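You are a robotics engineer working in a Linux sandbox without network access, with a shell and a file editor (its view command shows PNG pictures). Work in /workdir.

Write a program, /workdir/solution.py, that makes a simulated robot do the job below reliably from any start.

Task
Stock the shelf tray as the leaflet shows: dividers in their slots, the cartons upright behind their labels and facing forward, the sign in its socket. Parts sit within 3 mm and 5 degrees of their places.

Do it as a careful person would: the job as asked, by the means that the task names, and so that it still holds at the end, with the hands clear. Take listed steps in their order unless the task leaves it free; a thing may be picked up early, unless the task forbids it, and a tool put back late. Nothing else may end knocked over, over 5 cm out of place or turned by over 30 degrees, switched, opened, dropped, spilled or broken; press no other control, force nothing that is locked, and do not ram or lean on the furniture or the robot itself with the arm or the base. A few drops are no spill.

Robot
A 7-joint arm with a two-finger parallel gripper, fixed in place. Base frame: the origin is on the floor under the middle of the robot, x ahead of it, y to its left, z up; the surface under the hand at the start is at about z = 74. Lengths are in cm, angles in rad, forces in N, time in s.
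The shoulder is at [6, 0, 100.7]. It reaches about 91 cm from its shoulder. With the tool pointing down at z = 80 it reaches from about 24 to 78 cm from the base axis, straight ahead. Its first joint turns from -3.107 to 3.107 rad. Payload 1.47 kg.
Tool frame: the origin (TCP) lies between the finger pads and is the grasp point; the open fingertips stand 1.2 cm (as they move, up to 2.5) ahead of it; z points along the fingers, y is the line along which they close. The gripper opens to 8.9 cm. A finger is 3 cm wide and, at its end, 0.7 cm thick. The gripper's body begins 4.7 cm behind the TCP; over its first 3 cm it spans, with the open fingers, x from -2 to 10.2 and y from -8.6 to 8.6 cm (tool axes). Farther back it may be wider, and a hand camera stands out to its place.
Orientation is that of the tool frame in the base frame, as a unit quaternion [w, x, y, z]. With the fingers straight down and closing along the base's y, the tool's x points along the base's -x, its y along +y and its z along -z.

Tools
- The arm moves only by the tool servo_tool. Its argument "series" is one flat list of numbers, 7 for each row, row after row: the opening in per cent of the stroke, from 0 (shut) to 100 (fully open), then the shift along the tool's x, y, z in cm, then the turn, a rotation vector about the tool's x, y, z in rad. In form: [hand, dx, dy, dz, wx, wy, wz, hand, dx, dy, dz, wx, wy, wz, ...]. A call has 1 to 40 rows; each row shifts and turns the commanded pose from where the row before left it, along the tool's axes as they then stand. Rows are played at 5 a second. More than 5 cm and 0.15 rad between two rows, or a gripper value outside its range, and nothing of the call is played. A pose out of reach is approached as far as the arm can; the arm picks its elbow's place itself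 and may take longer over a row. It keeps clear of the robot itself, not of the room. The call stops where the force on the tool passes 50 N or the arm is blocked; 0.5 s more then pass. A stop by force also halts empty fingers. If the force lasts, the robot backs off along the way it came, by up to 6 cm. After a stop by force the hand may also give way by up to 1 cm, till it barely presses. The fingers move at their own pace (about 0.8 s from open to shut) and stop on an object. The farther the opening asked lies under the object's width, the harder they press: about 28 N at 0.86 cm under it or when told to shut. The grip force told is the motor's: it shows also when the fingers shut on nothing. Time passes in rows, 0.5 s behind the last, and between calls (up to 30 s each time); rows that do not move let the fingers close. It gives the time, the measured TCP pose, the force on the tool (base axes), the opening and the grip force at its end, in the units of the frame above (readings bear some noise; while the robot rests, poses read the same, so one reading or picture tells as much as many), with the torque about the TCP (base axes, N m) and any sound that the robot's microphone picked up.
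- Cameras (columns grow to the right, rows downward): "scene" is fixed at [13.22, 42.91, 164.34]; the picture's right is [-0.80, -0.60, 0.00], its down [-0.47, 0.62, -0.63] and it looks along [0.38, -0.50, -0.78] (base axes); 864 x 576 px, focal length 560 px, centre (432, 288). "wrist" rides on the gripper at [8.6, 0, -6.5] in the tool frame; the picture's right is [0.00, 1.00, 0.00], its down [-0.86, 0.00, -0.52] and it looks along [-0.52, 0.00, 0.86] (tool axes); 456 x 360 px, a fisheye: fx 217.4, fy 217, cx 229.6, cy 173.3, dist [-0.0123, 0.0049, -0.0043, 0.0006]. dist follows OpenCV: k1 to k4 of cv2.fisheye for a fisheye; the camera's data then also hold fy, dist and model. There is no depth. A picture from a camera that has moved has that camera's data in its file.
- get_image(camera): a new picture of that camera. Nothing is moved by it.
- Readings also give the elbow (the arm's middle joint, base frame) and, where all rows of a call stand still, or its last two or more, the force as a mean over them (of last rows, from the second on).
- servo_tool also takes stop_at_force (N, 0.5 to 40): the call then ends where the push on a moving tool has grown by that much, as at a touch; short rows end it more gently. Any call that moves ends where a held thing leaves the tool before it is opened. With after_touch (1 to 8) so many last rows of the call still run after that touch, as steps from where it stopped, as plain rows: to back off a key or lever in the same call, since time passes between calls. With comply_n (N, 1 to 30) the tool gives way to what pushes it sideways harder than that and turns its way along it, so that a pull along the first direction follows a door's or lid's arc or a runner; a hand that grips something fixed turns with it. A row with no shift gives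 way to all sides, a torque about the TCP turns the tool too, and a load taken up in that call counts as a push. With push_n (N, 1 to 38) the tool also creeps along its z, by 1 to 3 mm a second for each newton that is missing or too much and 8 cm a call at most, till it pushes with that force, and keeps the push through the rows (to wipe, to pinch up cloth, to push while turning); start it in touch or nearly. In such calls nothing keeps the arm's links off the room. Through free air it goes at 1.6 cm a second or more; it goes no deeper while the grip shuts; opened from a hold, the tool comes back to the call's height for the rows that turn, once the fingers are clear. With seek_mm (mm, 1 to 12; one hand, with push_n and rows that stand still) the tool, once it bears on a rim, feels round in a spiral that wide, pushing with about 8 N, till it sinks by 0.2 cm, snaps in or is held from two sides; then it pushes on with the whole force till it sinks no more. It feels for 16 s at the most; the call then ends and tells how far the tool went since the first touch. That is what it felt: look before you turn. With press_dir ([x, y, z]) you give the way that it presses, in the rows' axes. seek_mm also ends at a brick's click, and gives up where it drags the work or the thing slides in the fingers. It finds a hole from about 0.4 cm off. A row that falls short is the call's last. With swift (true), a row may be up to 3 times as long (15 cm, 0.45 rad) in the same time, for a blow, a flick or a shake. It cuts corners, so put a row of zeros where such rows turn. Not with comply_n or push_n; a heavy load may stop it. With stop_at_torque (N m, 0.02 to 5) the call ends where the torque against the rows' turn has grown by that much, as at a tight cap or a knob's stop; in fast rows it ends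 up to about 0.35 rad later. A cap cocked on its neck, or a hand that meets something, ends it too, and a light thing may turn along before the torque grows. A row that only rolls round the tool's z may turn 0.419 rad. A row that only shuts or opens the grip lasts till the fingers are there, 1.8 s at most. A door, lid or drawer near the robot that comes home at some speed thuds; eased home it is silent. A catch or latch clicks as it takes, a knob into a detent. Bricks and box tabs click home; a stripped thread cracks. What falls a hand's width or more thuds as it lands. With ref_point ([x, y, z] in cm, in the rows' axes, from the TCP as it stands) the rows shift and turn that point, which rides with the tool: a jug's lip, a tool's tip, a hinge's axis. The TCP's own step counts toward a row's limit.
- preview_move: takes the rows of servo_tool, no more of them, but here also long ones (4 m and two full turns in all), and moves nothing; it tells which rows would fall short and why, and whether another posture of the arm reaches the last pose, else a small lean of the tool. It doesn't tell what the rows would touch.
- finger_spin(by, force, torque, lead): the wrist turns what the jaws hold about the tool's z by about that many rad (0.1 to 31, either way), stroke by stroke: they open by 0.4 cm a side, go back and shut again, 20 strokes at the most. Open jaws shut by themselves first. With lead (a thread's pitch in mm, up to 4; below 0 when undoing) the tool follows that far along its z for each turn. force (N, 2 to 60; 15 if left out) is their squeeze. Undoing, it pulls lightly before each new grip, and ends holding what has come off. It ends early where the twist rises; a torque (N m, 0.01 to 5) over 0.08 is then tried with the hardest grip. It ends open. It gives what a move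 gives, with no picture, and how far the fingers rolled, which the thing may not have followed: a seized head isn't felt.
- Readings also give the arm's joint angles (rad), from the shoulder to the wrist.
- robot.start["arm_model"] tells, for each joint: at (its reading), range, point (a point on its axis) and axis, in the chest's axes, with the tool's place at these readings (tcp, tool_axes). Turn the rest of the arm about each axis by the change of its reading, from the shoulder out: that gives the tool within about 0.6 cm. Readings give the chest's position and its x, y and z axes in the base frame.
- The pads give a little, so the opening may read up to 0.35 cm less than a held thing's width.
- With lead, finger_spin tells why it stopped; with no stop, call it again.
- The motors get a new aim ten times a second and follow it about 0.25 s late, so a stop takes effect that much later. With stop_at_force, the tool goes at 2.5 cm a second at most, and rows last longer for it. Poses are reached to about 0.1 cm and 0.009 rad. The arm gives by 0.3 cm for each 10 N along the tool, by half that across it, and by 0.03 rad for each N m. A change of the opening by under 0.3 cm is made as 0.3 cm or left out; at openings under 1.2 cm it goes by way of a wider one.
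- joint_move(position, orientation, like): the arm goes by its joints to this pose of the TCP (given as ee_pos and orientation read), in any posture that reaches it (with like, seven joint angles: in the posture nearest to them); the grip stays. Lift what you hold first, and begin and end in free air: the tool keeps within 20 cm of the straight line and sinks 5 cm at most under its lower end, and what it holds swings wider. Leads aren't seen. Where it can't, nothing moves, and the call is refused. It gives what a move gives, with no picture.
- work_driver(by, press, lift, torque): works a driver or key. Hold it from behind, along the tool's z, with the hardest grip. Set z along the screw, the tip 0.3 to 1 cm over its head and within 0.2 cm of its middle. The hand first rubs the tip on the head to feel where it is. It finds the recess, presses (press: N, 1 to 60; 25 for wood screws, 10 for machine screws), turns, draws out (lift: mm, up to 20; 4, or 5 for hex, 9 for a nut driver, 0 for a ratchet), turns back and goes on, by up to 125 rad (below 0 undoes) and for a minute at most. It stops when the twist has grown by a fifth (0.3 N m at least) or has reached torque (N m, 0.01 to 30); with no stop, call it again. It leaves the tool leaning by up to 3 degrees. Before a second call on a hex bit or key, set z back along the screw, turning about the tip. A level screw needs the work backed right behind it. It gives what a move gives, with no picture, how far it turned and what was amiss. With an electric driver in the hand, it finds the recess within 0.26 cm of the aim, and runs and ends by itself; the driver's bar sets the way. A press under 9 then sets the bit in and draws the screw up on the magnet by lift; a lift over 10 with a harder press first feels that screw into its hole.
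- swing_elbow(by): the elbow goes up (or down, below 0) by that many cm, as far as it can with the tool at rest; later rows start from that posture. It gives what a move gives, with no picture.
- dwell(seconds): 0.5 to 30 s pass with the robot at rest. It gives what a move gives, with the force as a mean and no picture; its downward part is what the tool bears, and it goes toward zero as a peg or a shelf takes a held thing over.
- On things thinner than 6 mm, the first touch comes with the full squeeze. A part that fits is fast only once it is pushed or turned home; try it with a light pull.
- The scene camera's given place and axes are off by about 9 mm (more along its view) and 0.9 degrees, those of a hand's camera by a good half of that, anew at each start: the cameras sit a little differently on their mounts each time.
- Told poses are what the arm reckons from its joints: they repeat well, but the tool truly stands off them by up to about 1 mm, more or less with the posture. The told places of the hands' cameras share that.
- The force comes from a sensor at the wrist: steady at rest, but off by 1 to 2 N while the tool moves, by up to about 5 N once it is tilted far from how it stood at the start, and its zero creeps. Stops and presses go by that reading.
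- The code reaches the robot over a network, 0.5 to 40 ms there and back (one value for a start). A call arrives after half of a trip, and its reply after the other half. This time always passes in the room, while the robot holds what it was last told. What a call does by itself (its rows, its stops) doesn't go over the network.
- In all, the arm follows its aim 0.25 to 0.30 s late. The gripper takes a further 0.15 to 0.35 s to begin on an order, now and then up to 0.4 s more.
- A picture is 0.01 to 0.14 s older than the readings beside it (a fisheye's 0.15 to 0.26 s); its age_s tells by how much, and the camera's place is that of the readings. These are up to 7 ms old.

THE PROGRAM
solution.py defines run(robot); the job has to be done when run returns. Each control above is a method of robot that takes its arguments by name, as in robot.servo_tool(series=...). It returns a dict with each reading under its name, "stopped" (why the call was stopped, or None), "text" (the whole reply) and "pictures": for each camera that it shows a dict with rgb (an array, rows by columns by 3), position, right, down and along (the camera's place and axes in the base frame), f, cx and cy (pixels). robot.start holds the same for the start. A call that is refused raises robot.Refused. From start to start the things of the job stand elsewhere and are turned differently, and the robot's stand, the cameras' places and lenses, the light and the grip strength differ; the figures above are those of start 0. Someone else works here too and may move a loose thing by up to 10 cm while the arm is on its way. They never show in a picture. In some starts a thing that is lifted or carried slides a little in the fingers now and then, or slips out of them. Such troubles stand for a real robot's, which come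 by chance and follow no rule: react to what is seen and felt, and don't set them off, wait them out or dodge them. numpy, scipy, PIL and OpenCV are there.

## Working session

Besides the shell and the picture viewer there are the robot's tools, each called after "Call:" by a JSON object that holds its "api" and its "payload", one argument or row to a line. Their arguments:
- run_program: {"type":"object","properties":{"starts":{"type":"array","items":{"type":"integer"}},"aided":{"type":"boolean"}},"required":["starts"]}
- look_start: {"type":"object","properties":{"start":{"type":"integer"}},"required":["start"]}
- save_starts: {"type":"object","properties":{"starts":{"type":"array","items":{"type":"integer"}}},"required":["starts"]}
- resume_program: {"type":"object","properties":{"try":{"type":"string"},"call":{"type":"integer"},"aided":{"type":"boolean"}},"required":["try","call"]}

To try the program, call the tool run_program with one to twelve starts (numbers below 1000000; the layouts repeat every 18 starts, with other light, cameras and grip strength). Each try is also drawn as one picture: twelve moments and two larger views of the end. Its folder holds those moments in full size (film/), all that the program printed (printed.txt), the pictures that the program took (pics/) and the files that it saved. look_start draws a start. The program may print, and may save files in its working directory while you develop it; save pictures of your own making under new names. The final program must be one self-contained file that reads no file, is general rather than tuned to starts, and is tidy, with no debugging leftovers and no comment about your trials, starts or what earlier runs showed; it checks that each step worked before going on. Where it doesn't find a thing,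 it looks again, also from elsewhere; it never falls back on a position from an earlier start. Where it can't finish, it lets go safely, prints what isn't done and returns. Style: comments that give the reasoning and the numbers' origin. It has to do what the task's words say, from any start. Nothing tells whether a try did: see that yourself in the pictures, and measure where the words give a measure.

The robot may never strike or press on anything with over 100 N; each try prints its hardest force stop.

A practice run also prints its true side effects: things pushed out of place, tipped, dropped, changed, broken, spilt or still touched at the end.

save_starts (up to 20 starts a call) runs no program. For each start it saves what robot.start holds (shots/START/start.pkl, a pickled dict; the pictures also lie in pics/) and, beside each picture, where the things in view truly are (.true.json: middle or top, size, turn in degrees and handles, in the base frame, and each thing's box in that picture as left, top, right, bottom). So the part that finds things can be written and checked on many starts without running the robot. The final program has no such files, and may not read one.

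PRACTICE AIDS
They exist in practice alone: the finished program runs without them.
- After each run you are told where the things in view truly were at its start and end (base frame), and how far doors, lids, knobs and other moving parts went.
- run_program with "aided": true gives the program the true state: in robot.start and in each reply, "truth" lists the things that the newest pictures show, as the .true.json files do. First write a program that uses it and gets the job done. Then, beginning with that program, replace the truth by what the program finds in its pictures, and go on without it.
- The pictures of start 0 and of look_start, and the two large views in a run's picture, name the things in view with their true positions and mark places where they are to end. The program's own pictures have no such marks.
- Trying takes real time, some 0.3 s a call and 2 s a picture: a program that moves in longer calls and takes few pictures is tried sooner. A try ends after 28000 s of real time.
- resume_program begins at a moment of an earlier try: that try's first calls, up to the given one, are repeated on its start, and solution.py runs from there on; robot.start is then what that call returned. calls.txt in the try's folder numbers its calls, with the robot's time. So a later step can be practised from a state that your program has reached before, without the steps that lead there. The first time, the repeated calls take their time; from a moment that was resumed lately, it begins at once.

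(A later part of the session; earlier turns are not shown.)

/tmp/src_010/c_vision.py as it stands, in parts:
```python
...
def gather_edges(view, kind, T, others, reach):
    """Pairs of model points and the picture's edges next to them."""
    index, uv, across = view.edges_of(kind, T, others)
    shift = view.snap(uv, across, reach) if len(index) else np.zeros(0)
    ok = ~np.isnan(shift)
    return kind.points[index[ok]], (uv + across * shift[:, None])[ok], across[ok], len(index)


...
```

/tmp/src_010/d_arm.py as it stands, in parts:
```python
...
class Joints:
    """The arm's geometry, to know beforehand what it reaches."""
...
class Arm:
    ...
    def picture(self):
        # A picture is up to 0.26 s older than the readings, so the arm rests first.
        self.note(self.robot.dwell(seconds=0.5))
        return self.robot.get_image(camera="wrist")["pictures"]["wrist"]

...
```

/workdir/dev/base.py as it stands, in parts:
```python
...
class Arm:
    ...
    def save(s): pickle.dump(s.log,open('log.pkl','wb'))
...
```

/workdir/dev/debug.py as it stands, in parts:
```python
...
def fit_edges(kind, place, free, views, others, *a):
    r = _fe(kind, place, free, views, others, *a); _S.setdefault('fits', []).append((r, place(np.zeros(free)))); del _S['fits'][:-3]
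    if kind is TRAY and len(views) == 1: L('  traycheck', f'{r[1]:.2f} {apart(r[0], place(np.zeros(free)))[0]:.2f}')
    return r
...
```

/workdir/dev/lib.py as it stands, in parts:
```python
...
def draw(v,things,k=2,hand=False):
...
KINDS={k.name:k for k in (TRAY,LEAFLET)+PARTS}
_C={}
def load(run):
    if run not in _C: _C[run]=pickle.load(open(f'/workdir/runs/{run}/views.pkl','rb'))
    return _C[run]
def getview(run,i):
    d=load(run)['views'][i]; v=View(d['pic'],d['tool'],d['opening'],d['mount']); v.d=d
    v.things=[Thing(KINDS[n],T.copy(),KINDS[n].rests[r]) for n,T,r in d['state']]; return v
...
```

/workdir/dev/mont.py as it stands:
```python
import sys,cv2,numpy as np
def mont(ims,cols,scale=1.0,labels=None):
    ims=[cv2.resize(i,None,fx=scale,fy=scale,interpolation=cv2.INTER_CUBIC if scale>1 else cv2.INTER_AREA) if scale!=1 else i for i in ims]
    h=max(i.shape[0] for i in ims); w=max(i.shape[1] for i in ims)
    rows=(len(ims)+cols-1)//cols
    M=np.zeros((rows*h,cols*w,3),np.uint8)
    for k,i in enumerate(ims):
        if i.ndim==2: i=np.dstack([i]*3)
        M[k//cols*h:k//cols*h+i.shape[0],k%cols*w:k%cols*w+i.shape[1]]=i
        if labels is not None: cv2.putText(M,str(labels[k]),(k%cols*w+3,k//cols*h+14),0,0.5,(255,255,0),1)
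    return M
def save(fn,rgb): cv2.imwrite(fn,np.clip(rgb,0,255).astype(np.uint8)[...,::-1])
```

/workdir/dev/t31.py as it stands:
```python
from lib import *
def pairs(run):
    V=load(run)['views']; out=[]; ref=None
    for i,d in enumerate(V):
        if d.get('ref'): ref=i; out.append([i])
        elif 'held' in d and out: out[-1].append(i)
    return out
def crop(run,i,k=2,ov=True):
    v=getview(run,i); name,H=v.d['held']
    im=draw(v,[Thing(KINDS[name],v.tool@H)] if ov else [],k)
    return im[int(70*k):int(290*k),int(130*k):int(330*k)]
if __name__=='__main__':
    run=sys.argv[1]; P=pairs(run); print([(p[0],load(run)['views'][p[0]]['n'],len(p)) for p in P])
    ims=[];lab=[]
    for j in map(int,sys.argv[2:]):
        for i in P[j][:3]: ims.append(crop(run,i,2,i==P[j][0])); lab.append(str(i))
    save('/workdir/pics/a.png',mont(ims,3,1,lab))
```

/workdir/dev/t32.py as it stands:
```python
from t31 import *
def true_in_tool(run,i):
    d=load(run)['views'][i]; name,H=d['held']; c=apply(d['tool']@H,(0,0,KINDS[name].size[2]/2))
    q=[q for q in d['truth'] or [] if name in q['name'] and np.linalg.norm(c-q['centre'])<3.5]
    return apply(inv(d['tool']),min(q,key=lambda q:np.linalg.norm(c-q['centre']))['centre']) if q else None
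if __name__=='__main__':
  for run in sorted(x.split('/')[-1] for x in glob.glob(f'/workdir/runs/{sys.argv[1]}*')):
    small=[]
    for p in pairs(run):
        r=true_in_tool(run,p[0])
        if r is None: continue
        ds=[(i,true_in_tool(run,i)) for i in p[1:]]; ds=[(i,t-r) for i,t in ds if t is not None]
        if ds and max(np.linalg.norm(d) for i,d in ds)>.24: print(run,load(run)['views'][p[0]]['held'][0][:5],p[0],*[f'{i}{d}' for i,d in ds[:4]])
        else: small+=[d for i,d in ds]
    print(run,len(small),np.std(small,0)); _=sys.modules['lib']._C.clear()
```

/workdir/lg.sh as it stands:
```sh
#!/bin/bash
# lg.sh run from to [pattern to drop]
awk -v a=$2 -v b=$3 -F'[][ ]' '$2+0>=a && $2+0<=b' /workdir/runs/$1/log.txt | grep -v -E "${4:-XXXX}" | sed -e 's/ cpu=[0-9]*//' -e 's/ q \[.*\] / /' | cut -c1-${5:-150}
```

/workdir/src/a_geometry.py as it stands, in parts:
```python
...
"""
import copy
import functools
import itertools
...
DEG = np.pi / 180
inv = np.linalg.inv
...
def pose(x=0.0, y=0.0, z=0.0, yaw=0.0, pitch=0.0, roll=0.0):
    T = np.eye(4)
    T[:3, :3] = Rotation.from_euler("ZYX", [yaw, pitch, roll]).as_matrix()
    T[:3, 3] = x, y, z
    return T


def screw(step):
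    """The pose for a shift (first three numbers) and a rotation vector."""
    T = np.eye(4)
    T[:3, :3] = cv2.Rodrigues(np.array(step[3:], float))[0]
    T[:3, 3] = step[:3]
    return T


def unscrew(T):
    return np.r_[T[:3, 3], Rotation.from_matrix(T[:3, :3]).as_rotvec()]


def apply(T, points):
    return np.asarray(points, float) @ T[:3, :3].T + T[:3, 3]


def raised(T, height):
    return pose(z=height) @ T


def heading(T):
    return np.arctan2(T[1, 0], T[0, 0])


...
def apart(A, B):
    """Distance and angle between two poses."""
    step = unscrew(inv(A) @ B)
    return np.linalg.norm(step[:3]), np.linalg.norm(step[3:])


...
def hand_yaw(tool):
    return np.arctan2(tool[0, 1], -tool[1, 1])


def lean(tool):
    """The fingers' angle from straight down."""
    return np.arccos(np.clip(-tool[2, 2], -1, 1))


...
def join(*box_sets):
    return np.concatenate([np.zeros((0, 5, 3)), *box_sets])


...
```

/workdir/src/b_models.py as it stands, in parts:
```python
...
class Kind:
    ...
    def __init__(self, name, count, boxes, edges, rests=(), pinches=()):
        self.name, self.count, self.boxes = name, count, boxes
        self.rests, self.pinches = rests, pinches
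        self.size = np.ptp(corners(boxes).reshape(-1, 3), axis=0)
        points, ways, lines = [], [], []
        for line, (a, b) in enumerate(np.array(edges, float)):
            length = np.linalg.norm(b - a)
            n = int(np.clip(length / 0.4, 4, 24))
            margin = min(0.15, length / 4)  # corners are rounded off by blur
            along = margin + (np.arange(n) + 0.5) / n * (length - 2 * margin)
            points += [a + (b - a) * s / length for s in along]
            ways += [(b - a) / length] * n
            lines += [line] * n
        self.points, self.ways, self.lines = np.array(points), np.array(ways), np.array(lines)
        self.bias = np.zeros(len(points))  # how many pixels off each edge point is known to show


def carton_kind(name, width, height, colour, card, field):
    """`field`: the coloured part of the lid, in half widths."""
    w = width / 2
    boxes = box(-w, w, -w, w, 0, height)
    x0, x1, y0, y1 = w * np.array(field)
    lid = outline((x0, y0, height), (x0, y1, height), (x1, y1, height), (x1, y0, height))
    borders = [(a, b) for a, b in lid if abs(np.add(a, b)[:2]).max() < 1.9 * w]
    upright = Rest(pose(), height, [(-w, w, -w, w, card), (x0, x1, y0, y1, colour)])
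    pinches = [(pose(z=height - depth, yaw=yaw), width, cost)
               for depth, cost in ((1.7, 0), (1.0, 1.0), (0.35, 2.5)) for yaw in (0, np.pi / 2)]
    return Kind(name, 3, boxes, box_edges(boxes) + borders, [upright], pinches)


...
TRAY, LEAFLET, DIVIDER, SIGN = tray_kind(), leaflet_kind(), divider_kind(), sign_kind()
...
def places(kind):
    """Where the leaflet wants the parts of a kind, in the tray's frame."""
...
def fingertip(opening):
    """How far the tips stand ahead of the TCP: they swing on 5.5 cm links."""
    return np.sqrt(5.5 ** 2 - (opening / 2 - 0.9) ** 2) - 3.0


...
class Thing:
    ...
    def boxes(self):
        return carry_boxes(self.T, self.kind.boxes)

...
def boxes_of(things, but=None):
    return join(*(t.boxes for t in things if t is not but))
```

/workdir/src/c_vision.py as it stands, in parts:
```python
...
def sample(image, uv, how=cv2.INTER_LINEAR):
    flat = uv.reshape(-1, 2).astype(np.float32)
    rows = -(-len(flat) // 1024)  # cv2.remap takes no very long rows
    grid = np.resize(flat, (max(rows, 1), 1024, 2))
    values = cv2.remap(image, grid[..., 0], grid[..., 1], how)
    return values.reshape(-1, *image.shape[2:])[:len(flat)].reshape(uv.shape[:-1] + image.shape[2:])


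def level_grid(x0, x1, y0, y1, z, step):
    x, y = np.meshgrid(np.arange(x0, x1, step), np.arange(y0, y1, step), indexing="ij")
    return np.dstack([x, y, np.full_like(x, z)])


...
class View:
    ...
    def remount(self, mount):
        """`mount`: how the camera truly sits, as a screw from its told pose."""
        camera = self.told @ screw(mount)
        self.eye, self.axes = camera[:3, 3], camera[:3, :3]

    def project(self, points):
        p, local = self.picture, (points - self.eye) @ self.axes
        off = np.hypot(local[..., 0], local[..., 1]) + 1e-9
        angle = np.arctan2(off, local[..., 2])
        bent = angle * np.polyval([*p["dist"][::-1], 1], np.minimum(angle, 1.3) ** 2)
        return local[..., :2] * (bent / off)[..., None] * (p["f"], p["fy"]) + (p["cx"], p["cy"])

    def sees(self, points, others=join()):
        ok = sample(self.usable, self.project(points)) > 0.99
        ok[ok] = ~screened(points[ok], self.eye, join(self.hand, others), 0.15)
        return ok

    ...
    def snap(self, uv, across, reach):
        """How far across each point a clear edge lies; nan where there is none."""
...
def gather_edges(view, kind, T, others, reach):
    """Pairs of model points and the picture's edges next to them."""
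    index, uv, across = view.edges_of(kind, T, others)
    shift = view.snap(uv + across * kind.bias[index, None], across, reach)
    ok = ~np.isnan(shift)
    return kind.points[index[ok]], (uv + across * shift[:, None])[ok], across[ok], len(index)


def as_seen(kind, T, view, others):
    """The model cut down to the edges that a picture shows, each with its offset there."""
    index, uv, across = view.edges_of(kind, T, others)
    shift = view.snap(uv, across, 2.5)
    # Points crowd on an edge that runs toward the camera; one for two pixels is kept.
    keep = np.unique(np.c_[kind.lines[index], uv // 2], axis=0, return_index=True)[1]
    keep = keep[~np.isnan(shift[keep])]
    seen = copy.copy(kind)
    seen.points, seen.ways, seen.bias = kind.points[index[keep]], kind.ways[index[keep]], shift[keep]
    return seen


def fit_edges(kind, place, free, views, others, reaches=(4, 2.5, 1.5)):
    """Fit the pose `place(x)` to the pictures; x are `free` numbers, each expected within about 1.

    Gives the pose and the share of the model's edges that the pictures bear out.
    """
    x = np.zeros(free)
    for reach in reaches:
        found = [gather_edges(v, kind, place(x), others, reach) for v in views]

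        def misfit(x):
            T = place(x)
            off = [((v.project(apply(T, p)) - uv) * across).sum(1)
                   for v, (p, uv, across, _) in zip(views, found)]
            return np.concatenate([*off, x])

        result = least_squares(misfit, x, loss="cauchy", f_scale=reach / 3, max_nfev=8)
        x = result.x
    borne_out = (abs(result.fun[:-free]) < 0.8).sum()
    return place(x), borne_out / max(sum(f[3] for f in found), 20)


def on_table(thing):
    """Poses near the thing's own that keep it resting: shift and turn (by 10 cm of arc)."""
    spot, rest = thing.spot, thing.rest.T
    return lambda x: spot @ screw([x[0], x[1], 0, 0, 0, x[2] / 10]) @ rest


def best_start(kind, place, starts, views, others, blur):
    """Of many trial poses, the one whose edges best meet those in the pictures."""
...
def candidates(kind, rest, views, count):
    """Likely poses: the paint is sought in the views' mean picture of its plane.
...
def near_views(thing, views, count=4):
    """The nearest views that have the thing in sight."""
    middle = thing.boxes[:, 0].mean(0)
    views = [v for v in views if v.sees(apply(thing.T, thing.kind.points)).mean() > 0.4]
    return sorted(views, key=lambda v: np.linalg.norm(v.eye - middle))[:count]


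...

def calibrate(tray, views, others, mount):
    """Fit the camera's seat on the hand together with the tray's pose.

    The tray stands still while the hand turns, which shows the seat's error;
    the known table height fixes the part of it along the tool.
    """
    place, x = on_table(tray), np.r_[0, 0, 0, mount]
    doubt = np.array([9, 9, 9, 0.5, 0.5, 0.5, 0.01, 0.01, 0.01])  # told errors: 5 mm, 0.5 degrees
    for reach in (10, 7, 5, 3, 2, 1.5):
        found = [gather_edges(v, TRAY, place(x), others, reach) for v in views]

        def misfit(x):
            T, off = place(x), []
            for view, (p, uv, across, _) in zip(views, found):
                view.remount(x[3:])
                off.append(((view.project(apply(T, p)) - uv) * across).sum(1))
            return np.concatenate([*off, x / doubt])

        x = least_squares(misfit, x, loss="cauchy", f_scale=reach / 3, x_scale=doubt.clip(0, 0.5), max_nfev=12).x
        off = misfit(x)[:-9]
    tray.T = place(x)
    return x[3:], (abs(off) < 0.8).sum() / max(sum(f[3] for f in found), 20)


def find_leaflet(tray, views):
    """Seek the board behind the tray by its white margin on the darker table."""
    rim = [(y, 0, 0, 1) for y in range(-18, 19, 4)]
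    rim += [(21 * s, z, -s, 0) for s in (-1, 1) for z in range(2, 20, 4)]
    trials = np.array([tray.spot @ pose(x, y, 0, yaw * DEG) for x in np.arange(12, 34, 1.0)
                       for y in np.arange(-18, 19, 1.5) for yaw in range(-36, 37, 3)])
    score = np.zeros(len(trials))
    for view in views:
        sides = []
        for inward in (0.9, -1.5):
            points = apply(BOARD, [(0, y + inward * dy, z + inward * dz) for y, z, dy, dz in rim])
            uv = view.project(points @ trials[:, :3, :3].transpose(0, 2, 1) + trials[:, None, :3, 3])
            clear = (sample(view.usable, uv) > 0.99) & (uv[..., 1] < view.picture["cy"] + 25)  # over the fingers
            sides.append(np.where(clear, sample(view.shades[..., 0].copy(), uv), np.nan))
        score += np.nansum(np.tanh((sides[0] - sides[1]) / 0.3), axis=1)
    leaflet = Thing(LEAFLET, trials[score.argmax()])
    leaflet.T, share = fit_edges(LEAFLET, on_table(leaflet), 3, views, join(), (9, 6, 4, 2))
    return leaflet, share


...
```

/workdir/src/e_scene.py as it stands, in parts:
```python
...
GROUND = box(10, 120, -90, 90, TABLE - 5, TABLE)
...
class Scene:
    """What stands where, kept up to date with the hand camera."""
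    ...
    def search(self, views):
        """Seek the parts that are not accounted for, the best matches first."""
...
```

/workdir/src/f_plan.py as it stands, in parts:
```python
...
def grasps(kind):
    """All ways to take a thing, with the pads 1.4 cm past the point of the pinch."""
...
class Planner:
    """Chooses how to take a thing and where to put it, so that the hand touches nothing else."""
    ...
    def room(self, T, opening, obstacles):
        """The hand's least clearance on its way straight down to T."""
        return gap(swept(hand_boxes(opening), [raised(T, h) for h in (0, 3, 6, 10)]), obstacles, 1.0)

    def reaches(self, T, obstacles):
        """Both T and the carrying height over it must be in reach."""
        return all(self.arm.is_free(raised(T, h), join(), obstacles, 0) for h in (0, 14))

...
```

View /workdir/pics/a.png

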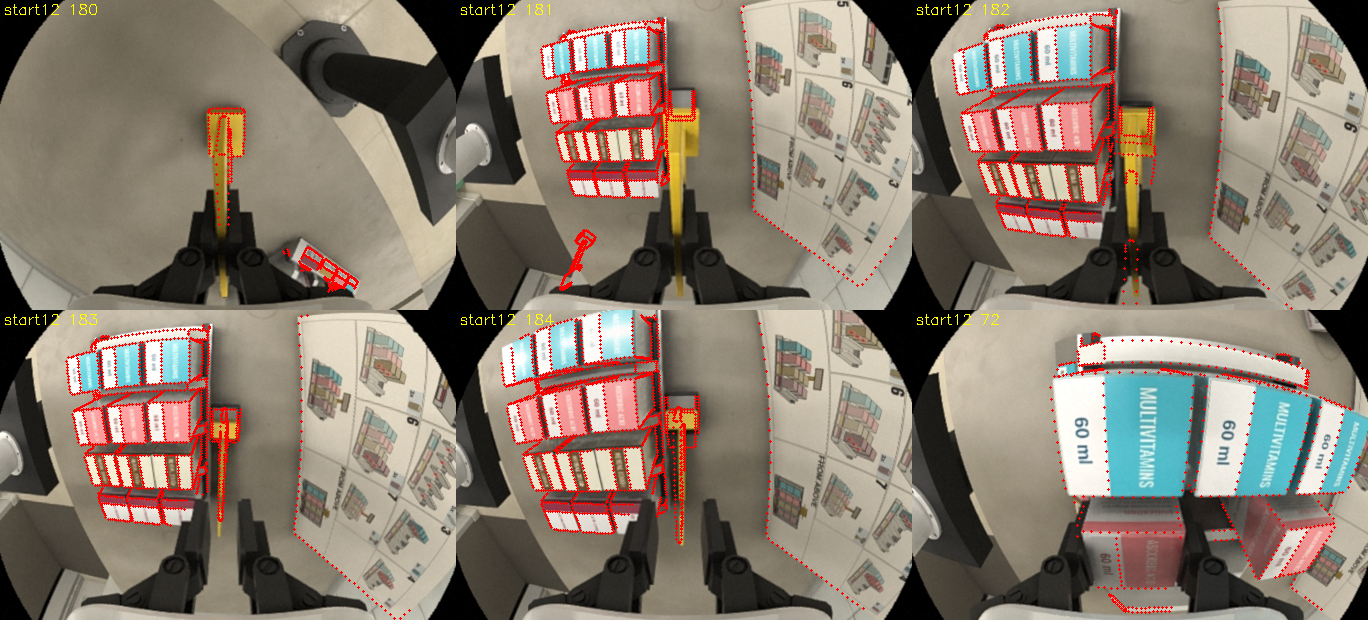

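```bash
cd /workdir
cat > dev/t34.py <<'E'
from t32 import *
import lib
def fits(kind,held,view,others):
    T0=view.tool@held
    def sunk(x): return raised(view.tool@screw(np.r_[.04*x[1],.04*x[2],0,0,0,0])@held,-.3*x[0])
    _,s0=fit_edges(kind,lambda x:sunk(x*(.15,1,1)),3,[view],others,(2,1.5))
    starts=np.array([(z,0,0) for z in np.arange(0,11,.5)])
    T1,s1=fit_edges(kind,best_start(kind,sunk,starts,[view],others,1.2),3,[view],others,(2,1.5))
    scale=np.array([.5,.05,.5,.15*DEG,2*DEG,.15*DEG])
    starts=np.array([(x,0,z,0,p,0) for x in np.arange(-4,4.1,.5) for z in np.arange(-1,5.5,.5) for p in np.arange(-15,16)])
    T2,s2=fit_edges(kind,best_start(kind,lambda x:view.tool@screw(x*scale)@held,starts,[view],others,1.5),6,[view],others)
    return s0,s1,T0[2,3]-T1[2,3],s2,apart(T2,T1)[0],apart(T2,T1)[1]/DEG
if __name__=='__main__':
  R=[]
  for run in sorted(x.split('/')[-1] for x in glob.glob(f'/workdir/runs/011*')):
    for p in pairs(run):
        r=true_in_tool(run,p[0]); name,H=load(run)['views'][p[0]]['held']; K=KINDS[name]
        me=getview(run,p[0]); j=min(range(len(me.things)),key=lambda j:apart(me.things[j].T,me.tool@H)[0])
        for i in p[1:3]:
            v=getview(run,i); t=true_in_tool(run,i)
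            dz=(t-r)[2] if t is not None and r is not None else np.nan
            R.append((run[-7:],i,name[:5],dz,*fits(K,H,v,boxes_of(v.things,v.things[j]))))
    lib._C.clear()
  pickle.dump(R,open('/tmp/R.pkl','wb'))
  for r in R:
    if r[3]>.25 or abs(r[6])>.3 or r[5]<.5 or r[7]>r[5]+.2: print(*r[:3],np.array(r[3:]))
  print(len(R))
E
time python dev/t34.py
```

```text
start11 17 divid [0.39 0.82 0.9  0.4  0.94 0.06 0.32]
start11 18 divid [0.32 0.76 0.92 0.41 0.96 0.13 0.53]
start11 22 divid [0.58 0.9  0.9  0.57 0.94 0.06 0.41]
start11 23 divid [0.52 0.95 0.9  0.56 0.96 0.03 0.38]
start11 48 divid [0.33 0.77 0.78 0.19 0.94 0.24 0.27]
start11 49 divid [0.32 0.63 0.68 0.24 0.97 0.18 0.31]
start11 78 ascor [0.   0.61 0.61 0.67 0.61 0.29 0.84]
start11 83 ascor [0.01 0.64 0.71 0.75 0.74 0.24 1.07]
start11 84 ascor [0.04 0.47 0.34 0.75 0.72 1.43 7.98]
start11 88 ascor [-0.02  0.82  0.74  0.77  0.64  0.22  1.15]
start11 93 ascor [0.03 0.72 0.76 0.82 0.71 0.2  0.7 ]
start11 94 ascor [0.39 0.22 0.44 0.52 0.51 1.76 9.19]
start11 104 ascor [-0.03  0.97  0.86  0.59  1.    1.96 22.26]
start11 120 cough [0.51 0.44 0.69 0.67 0.62 1.77 0.52]
start11 121 cough [0.5  0.47 0.65 0.61 0.73 0.66 5.98]
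start11 130 cough [0.49 0.54 0.8  0.63 0.87 0.09 0.59]
start11 131 cough [ 0.46  0.29  0.65  0.69  0.67  0.45 12.  ]
start11 140 aller [2.61 0.16 0.85 2.69 0.84 0.36 2.12]
start11 141 aller [2.62 0.24 0.72 2.42 0.54 1.62 7.91]
start12 28 divid [0.04 0.59 0.54 0.03 0.87 0.15 0.99]
start12 29 divid [-0.03  0.57  0.58 -0.01  0.97  0.1   0.15]
start12 33 divid [0.03 0.6  0.62 0.03 0.92 0.28 0.42]
start12 34 divid [0.01 0.53 0.55 0.02 0.97 0.11 0.21]
start12 38 divid [-0.02  0.64  0.55  0.55  0.8   0.57  3.16]
start12 59 ascor [-0.03  0.21  0.42  0.18  0.68  2.05 10.7 ]
start12 64 ascor [0.02 0.51 0.53 0.07 0.92 0.76 4.85]
start12 69 ascor [-0.04  0.45  0.45  0.06  0.98  0.2   0.3 ]
start12 74 ascor [ 0.    0.5   0.58  1.21  0.51  3.05 14.55]
start12 91 ascor [0.02 0.34 0.36 0.15 0.81 1.61 0.96]
start12 92 ascor [-0.01  0.33  0.45  0.07  0.73  1.72  8.76]
start12 96 ascor [-0.03  0.54  0.55 -0.02  0.97  0.17  0.27]
start12 97 ascor [-0.01  0.45  0.45 -0.04  0.91  0.15  0.56]
start12 101 ascor [0.03 0.64 0.66 0.09 0.97 0.03 0.36]
start12 102 ascor [0.03 0.45 0.45 0.01 0.86 1.25 2.08]
start12 106 ascor [0.   0.74 0.74 0.09 0.95 0.05 0.54]
start12 107 ascor [0.01 0.53 0.51 0.04 0.86 0.17 1.06]
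start12 117 cough [-0.03  0.19  0.35  0.06  0.71  1.6   4.22]
start12 132 aller [  nan  0.31  0.53 -0.    0.74  4.53 23.84]
start12 146 aller [-0.03  0.53  0.55  0.08  0.83  0.86  0.13]
start12 151 aller [0.06 0.45 0.46 0.09 0.57 1.03 3.19]
start12 161 aller [0.02 0.48 0.49 0.04 0.7  0.33 1.42]
start12 166 aller [-0.03  0.44  0.44  0.06  0.82  0.91  0.37]
start12 171 aller [-0.07  0.54  0.53  0.04  0.88  0.05  0.46]
start12 182 sign [ nan 0.67 0.76 0.32 0.86 0.36 0.29]
start13 18 divid [-0.06  0.56  0.74  0.55  0.9   0.59  1.06]
start13 19 divid [-0.02  0.58  0.58 -0.02  0.84  0.09  0.1 ]
start13 23 divid [-0.02  0.89  0.68  0.54  0.93  0.53  1.31]
start13 24 divid [0.04 0.55 0.51 1.49 0.58 0.59 5.99]
start13 28 divid [-0.    0.49  0.73  0.61  0.51  0.94  4.74]
start13 33 divid [0.01 0.89 0.72 0.57 0.93 0.59 0.96]
start13 34 divid [-0.04  0.53  0.54 -0.04  0.89  0.13  0.64]
start13 116 multi [0.   0.36 0.6  0.09 0.86 0.11 0.56]
start13 149 ascor [ 0.01  0.79  0.69  0.03  1.    3.18 27.89]
start13 168 aller [ nan 0.8  0.74 0.04 0.96 0.04 0.11]
start13 239 sign [ nan 0.29 0.25 0.79 0.58 1.37 9.45]
start14 17 divid [-0.    0.27  0.44  1.72  0.53  0.33  2.36]
start14 18 divid [0.04 0.34 0.33 1.45 0.51 0.38 2.52]
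start14 22 divid [-0.06  0.52  0.58  1.57  0.64  0.59  1.82]
start14 23 divid [-0.05  0.4   0.39  1.67  0.5   1.04  0.63]
start14 27 divid [-0.16  0.33  0.35  3.14  0.33  4.24 27.42]
start14 32 divid [-0.01  0.33  0.37  3.29  0.36  4.18 26.4 ]
start14 33 divid [ 0.01  0.65  0.43  1.13  0.36  2.34 24.31]
start14 165 aller [0.04 0.46 0.48 0.06 0.6  0.6  2.16]
start14 166 aller [0.06 0.49 0.49 0.07 0.58 0.95 2.22]
start15 29 divid [-0.05  0.31  0.51  1.03  0.35  0.97  6.27]
start15 30 divid [-0.04  0.37  0.45  1.21  0.65  0.98  3.81]
start15 34 divid [-0.03  0.22  0.67  0.58  0.73  0.43  3.63]
start15 35 divid [-0.04  0.35  0.39  1.1   0.47  0.94 10.32]
start15 51 divid [-0.04  0.29  0.35  1.58  0.54  0.96  5.83]
start15 52 divid [-0.01  0.4   0.6   0.56  0.78  0.47  2.91]
start15 109 multi [-0.01  0.46  0.47 -0.1   0.83  0.28  0.86]
start15 114 multi [-0.02  0.47  0.47 -0.11  0.57  1.78  4.34]
start15 115 multi [-0.03  0.94  0.55  1.28  0.    3.71 20.  ]
start15 191 cough [-0.02  0.61  0.53  0.03  0.74  0.09  0.22]
start16 42 divid [-0.02  0.53  0.53  0.1   0.97  0.27  0.18]
start16 43 divid [0.07 0.51 0.48 0.12 0.95 0.26 0.57]
start17 28 divid [-0.02  0.73  0.73 -0.13  0.95  0.19  0.11]
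start17 65 ascor [-0.05  0.55  0.49  0.2   0.55  0.9   3.49]
start17 95 aller [-0.    0.64  0.64 -0.01  0.93  0.22  0.65]
294
real	0m52.590s
user	0m51.331s
sys	0m1.880s
```

```bash
cd /workdir && cat > dev/t35.py <<'E'
from t32 import *
import lib
for run in sorted(x.split('/')[-1] for x in glob.glob(f'/workdir/runs/{sys.argv[1]}*')):
    A=[];b=[];G=[]
    for p in pairs(run):
        d=load(run)['views'][p[0]]; name,H=d['held']; r=true_in_tool(run,p[0])
        if r is None: continue
        e=apply(H,(0,0,KINDS[name].size[2]/2))-r   # tool frame
        R=d['tool'][:3,:3]
        if lean(d['tool'])<.1: A+=[[1,0,R[0,0],R[1,0]],[0,1,R[0,1],R[1,1]]]; b+=[e[0],e[1]]
        v=getview(run,p[0]); K=KINDS[name]; th=Thing(K,v.tool@H); j=min(range(len(v.things)),key=lambda j:apart(v.things[j].T,th.T)[0])
        T,s=fit_edges(K,on_table(th),3,[v],boxes_of(v.things,v.things[j])); G.append([*(inv(v.tool)@T)[:2,3]-H[:2,3],s])
    x=np.linalg.lstsq(np.array(A),np.array(b),rcond=None)[0]; m=d['mount']
    print(run[-7:],'mount',m[:3],m[3:]/DEG,'held err tool',x[:2],'base',x[2:],'res',np.std(np.array(A)@x-b).round(2),'gripfit',np.median(G,0),np.min(G,0)[2].round(2),'tray',d['state'][0][1][:2,3])
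    lib._C.clear()
E
python dev/t35.py 011; grep -h -B4 'not in the fingers' runs/011_start15/log.txt | grep -E 'servo|score' | head -4| cut -c1-120;  python - <<'E'
import sys; sys.path.insert(0,'/workdir/dev')
from t31 import *
V=load('011_start15')['views']; I=[i for i,d in enumerate(V) if 135<d['n']<165]; print([(i,V[i]['n']) for i in I])
ims=[]
for run,i in [('011_start15',I[1]),('011_start15',I[2]),('011_start14',16),('011_start14',26)]:
    v=getview(run,i); ims.append(draw(v,v.things,2)[20:580,300:620])
save('/workdir/pics/a.png',mont(ims,4,1))
E
```

```text
start11 mount [-0.05  0.09 -1.16] [ 0.41  0.03 -0.1 ] held err tool [-0.08 -0.04] base [-0.09  0.02] res 0.06 gripfit [-0.01  0.04  0.86] 0.6 tray [55.87  0.01]
start12 mount [ 0.39  1.12 -0.54] [-0.31  0.23  0.31] held err tool [-0.02 -0.06] base [0.12 0.02] res 0.06 gripfit [-0.01  0.1   0.78] 0.56 tray [51.18  4.97]
start13 mount [0.01 0.38 0.12] [0.08 0.07 0.24] held err tool [-0.02 -0.01] base [0.11 0.04] res 0.05 gripfit [-0.03  0.01  0.84] 0.63 tray [51.12  0.1 ]
start14 mount [ 0.06 -0.32 -0.09] [ 0.1   0.55 -0.4 ] held err tool [-0.01 -0.01] base [-0.04  0.05] res 0.04 gripfit [-0.    0.13  0.79] 0.65 tray [ 50.94 -10.09]
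start15 mount [-0.21  0.1   1.  ] [-0.38 -0.14  0.54] held err tool [-0.01  0.02] base [-0.03  0.03] res 0.05 gripfit [-0.03 -0.11  0.77] 0.55 tray [50.92 -4.87]
start16 mount [-0.4   0.34 -1.39] [ 0.1  -0.17  0.6 ] held err tool [-0.02  0.01] base [0.07 0.06] res 0.04 gripfit [-0.02 -0.04  0.88] 0.72 tray [51.07 -4.94]
start17 mount [ 0.69 -0.21  0.01] [-0.49 -0.38  0.15] held err tool [ 0.   -0.04] base [-0.03 -0.03] res 0.05 gripfit [-0.02 -0.05  0.8 ] 0.61 tray [55.93 -5.07]
[54 t=124 cpu=38]    servo 1  [35.76, -26.12, 79.38] f [-0.2, 0.0, 0.0] g 1.21 21.2 q [-0.69  0.09 -0.03  2.51  0.    0.
[57 t=126 cpu=38]    servo 1  [35.75, -26.12, 79.39] f [0.0, -0.2, -0.1] g 3.4 0.1 q [-0.69  0.09 -0.03  2.51  0.    0.5
[58 t=128 cpu=38]    servo 5  [35.74, -26.13, 85.39] f [-0.1, -0.1, -0.1] g 3.4 0.0 q [-0.68 -0.07 -0.04  2.47 -0.01  0.
[144 t=271 cpu=44]    servo 1  [38.06, 30.43, 79.58] f [-0.3, -0.1, -0.2] g 1.21 24.6 q [-0.15  0.33  0.9   2.33 -0.43  
[(36, 137), (37, 141), (38, 146), (39, 153), (40, 156), (41, 159), (42, 162)]
```

View /workdir/pics/a.png

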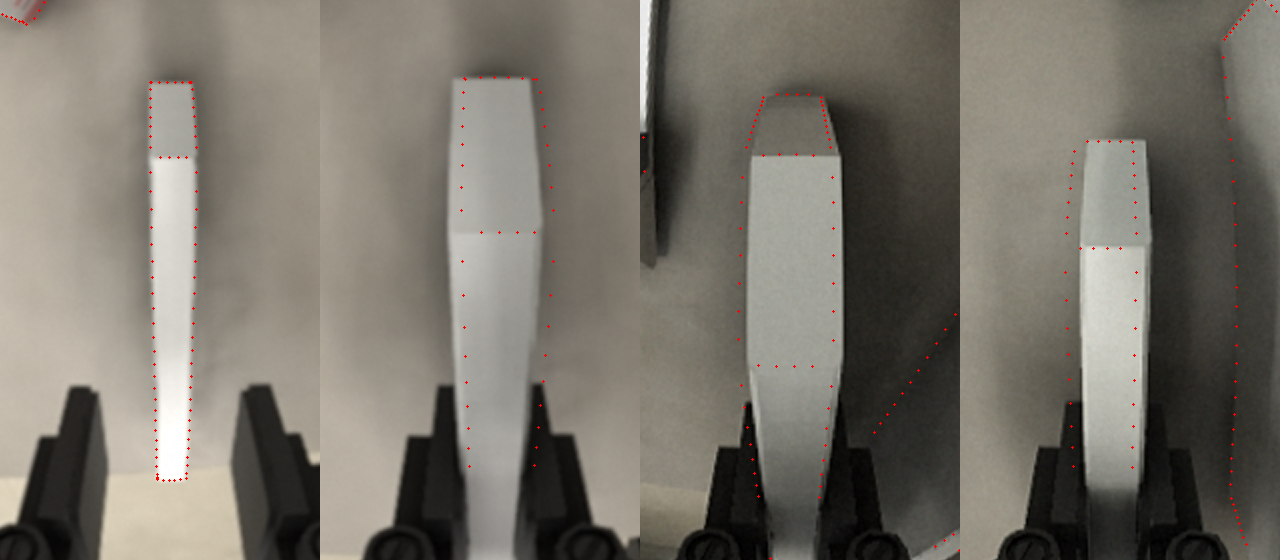

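```bash
cd /workdir
cat > dev/t36.py <<'E'
from lib import *
class A(Arm):
    def __init__(s,start): s.joints=Joints(start)
def scene_at(run,n):
    d=load(run); i=max(i for i,v in enumerate(d['views']) if v['n']<=n); v=getview(run,i)
    sc=Scene(A(d['start'])); sc.tray,sc.leaflet,*sc.parts=v.things; sc.mount=v.d['mount']; return sc,i
if __name__=='__main__':
  import re
  for run in ('011_start13','011_start14'):
    n=[int(l[1:].split()[0]) for l in open(f'runs/{run}/log.txt') if 'no way' in l][0]
    sc,i=scene_at(run,n); pl=Planner(sc); print(run,n)
    for t in sc.parts:
        if 'aller' in t.kind.name or 'cough' in t.kind.name: print(t.kind.name,(inv(sc.tray.T)@t.T)[:3,3],round(heading(t.T)/DEG,1))
E
python dev/t36.py; for r in 13 14; do grep -B12 -m1 'no way' runs/011_start$r/log.txt | grep -E 'MOVE|placed|score' | cut -c1-140; done;  grep -E 'TROUBLE|lower F|CHANGED|MOVE' runs/011_start14/log.txt | sed 's/ t=[0-9]* cpu=[0-9]*//' | sed -n '14,34p' | cut -c1-120
```

```text
011_start13 830
allergy syrup carton [ 5.15 -9.65  0.6 ] -0.4
allergy syrup carton [-4.98 -9.6   0.6 ] -0.0
allergy syrup carton [  2.49 -33.65   0.  ] -22.3
cough syrup carton [-4.84 -3.11  0.6 ] -1.4
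cough syrup carton [ 4.96 -3.25  0.6 ] -1.0
cough syrup carton [-0.03 -3.39  0.6 ] 1.0
011_start14 751
allergy syrup carton [ 4.94 -9.63  0.6 ] 0.6
allergy syrup carton [-4.98 -9.6   0.6 ] 0.1
allergy syrup carton [ 9.46 22.2   0.  ] -3.8
cough syrup carton [-4.8  -3.18  0.6 ] 0.2
cough syrup carton [-0.03 -3.35  0.6 ] 0.1
cough syrup carton [ 4.81 -3.29  0.6 ] 0.3
[830 t=1373 cpu=60]   score aller 0 0.92 0.78 (46.30,-9.56,74.60 y0.3 l0.0) err[0.1  0.04 0.05 0.32]
[830 t=1373 cpu=60]   placed (1, array([ 0.16, -0.06]))
[751 t=1220 cpu=77]   score aller 0 0.89 0.76 (45.97,-19.75,74.60 y0.2 l0.0) err[-0.03 -0.05  0.05  0.16]
[751 t=1220 cpu=77]   placed (1, array([-0.01, -0.05]))
[221] TROUBLE the multivitamin carton does not go down to its place
[225]   inhand 0.80 [-0.12  0.03 -0.25] 0.16 | 0.90 [-0.52  0.26 -1.85] 0.88 | CHANGED err[-0.34 -0.09  0.14  0.33]
[229]   inhand 0.82 [-0.17  0.11 -0.88] 0.34 | CHANGED err[-0.12  0.01  0.03  0.22]
[270] MOVE multivitamin carton (60.37,-29.44,74.00 y-163.9 l0.2) -> (-5.00,9.60,0.60 y-0.0 l0.0) cost 0.00 open 6.7 gras
[284]   inhand 0.52 [ 0.09 -0.06  1.81] 0.41 | 0.59 [-0.46  2.63 29.78] 4.77 | CHANGED err[0.31 0.01 0.18 0.22]
[286]   lower False [0.05 0.06 2.65]
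[291]   lower False [0.01 0.03 2.63]
[294]   inhand 0.46 [ 0.02 -0.05  0.02] 0.06 | 0.61 [ 0.69  1.66 28.59] 5.49 | CHANGED 
[294] TROUBLE the multivitamin carton has slid too far in the fingers
[298]   inhand 0.52 [-0.08  0.14  0.33] 0.11 | 0.75 [-0.49  1.02 11.25] 1.46 | CHANGED 
[312] TROUBLE the multivitamin carton does not stand where it was put
[343] MOVE multivitamin carton (73.43,27.09,74.00 y14.1 l0.0) -> (-5.00,9.60,0.60 y-0.0 l0.0) cost 0.18 open 6.7 grasp (
[369] TROUBLE one multivitamin carton was not found
[400] TROUBLE one multivitamin carton was not found
[430] TROUBLE one multivitamin carton was not found
[460] MOVE ascorbic acid carton (38.02,33.44,74.00 y46.2 l0.0) -> (5.00,3.20,0.60 y-0.0 l0.0) cost 0.20 open 6.6 grasp (
[479]   inhand 0.80 [-0.08  0.09 -0.77] 0.24 | CHANGED err[-0.02  0.2  -0.09  0.33]
[485] MOVE ascorbic acid carton (52.54,-31.58,74.00 y4.2 l0.0) -> (-5.00,3.20,0.60 y-0.0 l0.0) cost 0.20 open 6.6 grasp 
[511] MOVE ascorbic acid carton (69.77,-39.79,74.00 y117.5 l0.0) -> (0.00,3.20,0.60 y-0.0 l0.0) cost 1.04 open 6.6 grasp
[524]   inhand 0.56 [ 0.14 -0.1  -0.28] 0.16 | 0.58 [-0.98  0.46  7.27] 0.31 | CHANGED err[-0.02 -0.04  0.06  0.22]
[539] MOVE ascorbic acid carton (51.10,-7.09,74.60 y0.2 l0.0) -> (0.00,3.20,0.60 y-0.0 l0.0) cost 0.00 open 6.6 grasp (0
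```

```bash
cd /workdir && cat > dev/t37.py <<'E'
from lib import *
run='011_start16'
views=[getview(run,i) for i in range(10)]
for t in candidates(TRAY,TRAY.rests[0],views,4):
    T0=t.T.copy(); near=near_views(t,views,7)
    m,s=calibrate(t,near,join(),np.zeros(6)) if near else (np.zeros(6),0)
    print(T0[:2,3],heading(T0)/DEG,len(near),m[:3],m[3:]/DEG,s,t.T[:2,3])
    for v in views: v.remount(np.zeros(6))
E
python dev/t37.py
```

```text
[51.5 -5.5] -0.580603542905959 7 [-0.3  -3.03 -1.2 ] [-4.82 -0.29  0.46] 0.5794941282746161 [51.18 -4.96]
[ 76.5 -35.5] 5.400043005663843 5 [-0.64 -1.89  1.12] [-9.33  1.19  0.66] 0.1888135593220339 [ 71.54 -34.06]
[36.  -5.5] -180.0 7 [-0.15 16.97  2.06] [24.16 -0.52  0.22] 0.25194401244167963 [34.4  -4.71]
[16.  6.] -180.0 5 [ 0.02 -2.52 -6.24] [-0.83 -0.68 -0.98] 0.20827178729689808 [16.14  8.02]
```

```bash
cd /workdir && cat >> dev/t36.py <<'E'
    t=[t for t in sc.parts if 'aller' in t.kind.name and t.T[2,3]<74.3][0]; G=sc.tray.T@places(t.kind)[2]
    obs=join(sc.boxes(t),GROUND)
    for g in grasps(t.kind):
        if lean(g.T)<.1 and abs(np.sin(hand_yaw(g.T)))<.1: print(g.T[:3,3],round(hand_yaw(g.T)/DEG),round(pl.room(t.T@g.T,g.width+1,obs),2),round(pl.room(G@g.T,g.width+.5,obs),2),pl.reaches(t.T@g.T,obs),pl.reaches(G@g.T,obs))
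E
python dev/t36.py | grep '^\['; python - <<'E'
import sys; sys.path.insert(0,'/workdir/dev')
from lib import *
print([round(fingertip(w),2) for w in (4.6,5.1)])
E
```

```text
[0.   0.   9.92] 0 1.0 0.08 True True
[-0.   -0.    9.92] 180 1.0 0.08 False False
[ 0.    0.   10.62] 0 1.0 0.08 True True
[-0.   -0.   10.62] 180 1.0 0.08 False False
[ 0.    0.   11.27] 0 1.0 0.12 True True
[-0.   -0.   11.27] 180 1.0 0.12 False False
[0.   0.   9.92] 0 1.0 0.14 True True
[-0.   -0.    9.92] 180 1.0 0.14 False True
[ 0.    0.   10.62] 0 1.0 0.14 True True
[-0.   -0.   10.62] 180 1.0 0.14 False True
[ 0.    0.   11.27] 0 1.0 0.14 True True
[-0.   -0.   11.27] 180 1.0 0.14 False True
[np.float64(2.32), np.float64(2.25)]
```

```bash
cd /workdir && python - <<'E'
import re,glob,numpy as np
np.set_printoptions(precision=3,suppress=True)
M={}
for f in glob.glob('runs/01[01]*/log.txt'):
    k=None
    for l in open(f):
        if 'MOVE' in l: k=l.split('MOVE ')[1][:4]; k='cart' if k not in('divi','sign') else k
        m=re.search(r'lower True \[(.*)\]',l)
        if m: M.setdefault(k,[]).append([float(x) for x in m.group(1).split()])
for k,v in M.items():
    v=np.array(v); print(k,len(v),v.mean(0),v.std(0),np.percentile(np.hypot(v[:,0],v[:,1]),[50,90,99]))
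E
./lg.sh 011_start16 262 275 'view|tray' 100; ./lg.sh 011_start16 388 400 'view|tray' 100
```

```text
divi 60 [ 0.008 -0.009  0.009] [0.059 0.053 0.103] [0.066 0.117 0.143]
cart 170 [ 0.038 -0.002 -0.019] [0.048 0.039 0.077] [0.061 0.103 0.153]
sign 11 [-0.018 -0.02   0.067] [0.072 0.055 0.182] [0.076 0.113 0.171]
[262 t=476]    servo 40  [51.85, 2.41, 98.4] f [0.0, -0.4, -1.8] g 4.49 21.7  
[263 t=478]    servo 6  [51.07, 4.64, 98.41] f [0.6, 0.0, -1.7] g 4.49 21.6  
[265 t=479]   inhand 0.78 [0.05 0.12 0.87] 0.26 | 0.83 [0.16 0.03 0.58] 0.29 | CHANGED err[ 0.01  0.
[266 t=480]    servo 1  [51.05, 4.57, 98.3] f [0.4, -0.1, -1.8] g 4.49 21.2  
[267 t=488]    servo 39 F [51.23, 4.47, 84.94] f [0.5, -0.2, -1.6] g 4.49 21.7  
[269 t=489]   inhand 0.94 [ 0.    0.02 -1.25] 0.22 | CHANGED err[-0.12  0.11 -0.12  0.32]
[270 t=490]    servo 1  [51.26, 4.49, 84.73] f [0.2, 0.0, -1.7] g 4.49 21.8  
[271 t=491]    servo 1  [51.07, 4.51, 84.67] f [0.3, -0.2, -1.8] g 4.49 21.2  
[272 t=492]    servo 1  [51.12, 4.63, 84.66] f [0.2, -0.1, -1.7] g 4.49 21.6  
[273 t=492]    servo 1  [51.02, 4.58, 84.63] f [0.2, -0.1, -1.6] g 4.49 21.5  
[274 t=494]    servo 3 F [51.16, 4.55, 84.57] f [-2.8, -0.5, 6.9] g 4.49 22.0  
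[274 t=494]   lower True [ 0.07 -0.03 -0.13]
[275 t=495]    servo 1  [51.15, 4.56, 84.57] f [0.4, 0.1, -0.3] g 5.03 0.0  
[388 t=684]    servo 31  [55.9, -8.12, 98.86] f [0.4, -0.1, -1.9] g 4.67 22.2  
[390 t=685]   inhand 0.98 [-0.01  0.02 -0.21] 0.17 | CHANGED err[ 0.18  0.04 -0.05 -0.17]
[391 t=686]    servo 1  [55.76, -8.08, 98.97] f [0.6, -0.3, -1.6] g 4.67 22.0  
[392 t=694]    servo 40 F [55.78, -8.07, 85.42] f [0.5, -0.1, -1.7] g 4.67 22.6  
[394 t=696]   inhand 1.00 [ 0.01  0.02 -0.08] 0.02 |  err[ 0.18  0.06 -0.02 -0.17]
[395 t=696]    servo 1  [55.79, -8.06, 85.45] f [0.4, 0.4, -1.9] g 4.67 21.9  
[396 t=697]    servo 1  [55.79, -8.07, 85.45] f [0.4, 0.1, -1.8] g 4.67 21.9  
[397 t=698]    servo 1  [55.79, -8.07, 85.45] f [0.6, -0.2, -1.8] g 4.67 21.8  
[398 t=699]    servo 1  [55.78, -8.21, 85.47] f [0.4, 0.0, -1.8] g 4.67 22.1  
[399 t=699]    servo 1  [55.75, -8.2, 85.42] f [0.4, 0.2, -1.9] g 4.67 22.0  
[400 t=701]    servo 5 F [55.84, -8.12, 84.8] f [0.2, 0.6, 3.0] g 4.67 22.1  
[400 t=701]   lower True [ 0.05  0.03 -0.02]
```

```bash
cd /workdir && python - <<'E'
def sub(f,a,b):
    s=open(f).read(); assert s.count(a)==1,(f,a,s.count(a)); open(f,'w').write(s.replace(a,b))
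import shutil
sub('src/a_geometry.py','import copy\n','')
sub('src/b_models.py','''        self.points, self.ways, self.lines = np.array(points), np.array(ways), np.array(lines)
        self.bias = np.zeros(len(points))  # how many pixels off each edge point is known to show
''','''        self.points, self.ways = np.array(points), np.array(ways)
''')
sub('src/b_models.py','''        points, ways, lines = [], [], []
        for line, (a, b) in enumerate(np.array(edges, float)):''','''        points, ways = [], []
        for a, b in np.array(edges, float):''')
sub('src/b_models.py','''            lines += [line] * n
''','')
sub('src/b_models.py','(0.35, 2.5)','(0.1, 2.5)')
s=open('src/c_vision.py').read()
a=s.index('def as_seen'); b=s.index('def fit_edges')
s=s[:a]+'''def refine(misfit, x, doubt, width):
    """Least squares that discounts misfits over `width` pixels and expects x within its `doubt`."""
    def residuals(x):
        off = misfit(x)
        return np.r_[np.sign(off) * width * np.sqrt(np.log1p((off / width) ** 2)), x / doubt]

    return least_squares(residuals, x, x_scale=np.minimum(doubt, 1), max_nfev=10).x


'''+s[b:]
s=s.replace("view.snap(uv + across * kind.bias[index, None], across, reach)","view.snap(uv, across, reach)")
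a=s.index('def calibrate'); b=s.index('def find_leaflet')
s=s[:a]+'''def calibrate(tray, views, others, mount):
    """Fit the camera's seat on the hand together with the tray's pose.

    The tray stands still while the hand turns, which shows the seat's error. Views from
    two heights tell a shift from a tilt, and the known table height fixes the rest.
    """
    place, x = on_table(tray), np.r_[0, 0, 0, mount]
    doubt = np.array([30, 30, 30, 0.5, 0.5, 0.8, 0.01, 0.01, 0.01])  # told errors: 5 mm, 0.5 degrees
    for reach in (10, 10, 7, 5, 3, 2, 1.5):
        found = [gather_edges(v, TRAY, place(x), others, reach) for v in views]

        def misfit(x):
            for view in views:
                view.remount(x[3:])
            return edge_misfit(place(x), views, found)

        # A wide search pairs many points wrongly, so it is given less say.
        x = refine(misfit, x, doubt / reach ** 1.5, reach / 3)
        off = misfit(x)
    tray.T = place(x)
    return x[3:], (abs(off) < 0.8).sum() / max(sum(f[3] for f in found), 20)


'''+s[b:]
s=s.replace('''def refine(''','''def edge_misfit(T, views, found):
    return np.concatenate([((view.project(apply(T, points)) - uv) * across).sum(1)
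                           for view, (points, uv, across, _) in zip(views, found)])


def refine(''')
open('src/c_vision.py','w').write(s)
E
cat > dev/t38.py <<'E'
from lib import *
import lib
for run in sorted(x.split('/')[-1] for x in glob.glob('/workdir/runs/01[01]*')):
    views=[getview(run,i) for i in range(10)]; ref=getview(run,18)
    for v in views: v.remount(np.zeros(6))
    t=candidates(TRAY,TRAY.rests[0],views,4)[0]; near=near_views(t,views,7)
    m,s=calibrate(t,near,join(),np.zeros(6)); d=m-ref.d['mount'] if run!='011_start16' else m-getview(run,40).d['mount']
    out=f'{run[-7:]} {d[:3]} {d[3:]/DEG} {s:.2f}'
    if run[:3]=='011':
        n=len(load(run)['views']); vs=[getview(run,i) for i in range(n-5,n)]; tr=vs[-1].things[0]
        T,s=fit_edges(TRAY,on_table(tr),3,vs,boxes_of(vs[-1].things,tr)); out+=f' full tray {unscrew(inv(tr.T)@T)[[0,1,5]]*(1,1,57)} {s:.2f}'
    print(out); lib._C.clear()
E
time python dev/t38.py
```

```text
start10 [ 0.16  0.01 -0.03] [ 0.09 -0.08  0.07] 0.88
_start4 [ 0.02  0.03 -0.01] [ 0.04 -0.01 -0.  ] 0.85
_start6 [ 0.01  0.06 -0.02] [0.14 0.01 0.04] 0.87
_start7 [ 0.02 -0.02 -0.02] [0.05 0.03 0.02] 0.87
_start8 [ 0.08  0.03 -0.03] [ 0.15 -0.1  -0.05] 0.81
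_start9 [ 0.07  0.05 -0.01] [ 0.11 -0.05  0.04] 0.90
start11 [ 0.01  0.03 -0.02] [ 0.1  -0.06 -0.04] 0.90 full tray [-0.01 -0.01  0.01] 0.90
start12 [-0.04 -0.03 -0.03] [ 0.    0.01 -0.08] 0.83 full tray [-0.01  0.01  0.  ] 0.78
start13 [ 0.03  0.01 -0.  ] [ 0.02 -0.04  0.01] 0.88 full tray [ 0.   -0.   -0.02] 0.86
start14 [ 0.01  0.01 -0.02] [ 0.08 -0.12 -0.03] 0.89 full tray [-0.01 -0.01 -0.06] 0.85
start15 [-0.03  0.   -0.04] [ 0.07 -0.08 -0.01] 0.78 full tray [ 0.03  0.01 -0.14] 0.69
start16 [0.05 0.04 0.01] [ 0.06 -0.1  -0.09] 0.85 full tray [0.   0.   0.01] 0.89
start17 [-0.06  0.17  0.01] [ 0.17 -0.06 -0.07] 0.87 full tray [ 0.01 -0.01  0.02] 0.86
real	0m40.363s
user	0m50.628s
sys	0m0.937s
```

```bash
cd /workdir
cat > dev/t39.py <<'E'
from lib import *
def ortho(views,x,y,z,r=9,step=.05):
    g=level_grid(x-r,x+r,y-r,y+r,z,step); ims=[]
    for v in sorted(views,key=lambda v:np.linalg.norm(v.eye-(x,y,z)))[:5]:
        if v.sees(np.array([[x,y,z]]))[0]: ims.append(sample(v.picture['rgb'],v.project(g),cv2.INTER_CUBIC)[::-1,::-1])
    return ims
if __name__=='__main__':
  ims=[]
  for run,x,y in (('011_start15',53.8,16.6),('011_start15',70.7,-38.9),('011_start14',44.6,10.9)):
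    n=len(load(run)['views']); I=range(n-12,n) if '15' in run else range(100,112); vs=[getview(run,i) for i in I]
    ims+=(ortho(vs,x,y,78.5,9,.06)*3)[:3]
  save('/workdir/pics/a.png',mont(ims,3,1))
E
python dev/t39.py; grep -E 'left the' runs/011_start15/log.txt | head -3 | cut -c1-70
```

```text
[368 t=601 cpu=60]    servo 30  [67.24, 37.15, 97.54] f [-0.3, -0.3, -
[368 t=601 cpu=60] TROUBLE the arm stopped: stopped in row 8: the held
[489 t=799 cpu=65]    servo 25  [55.48, 3.35, 99.71] f [-0.2, -0.1, -0
```

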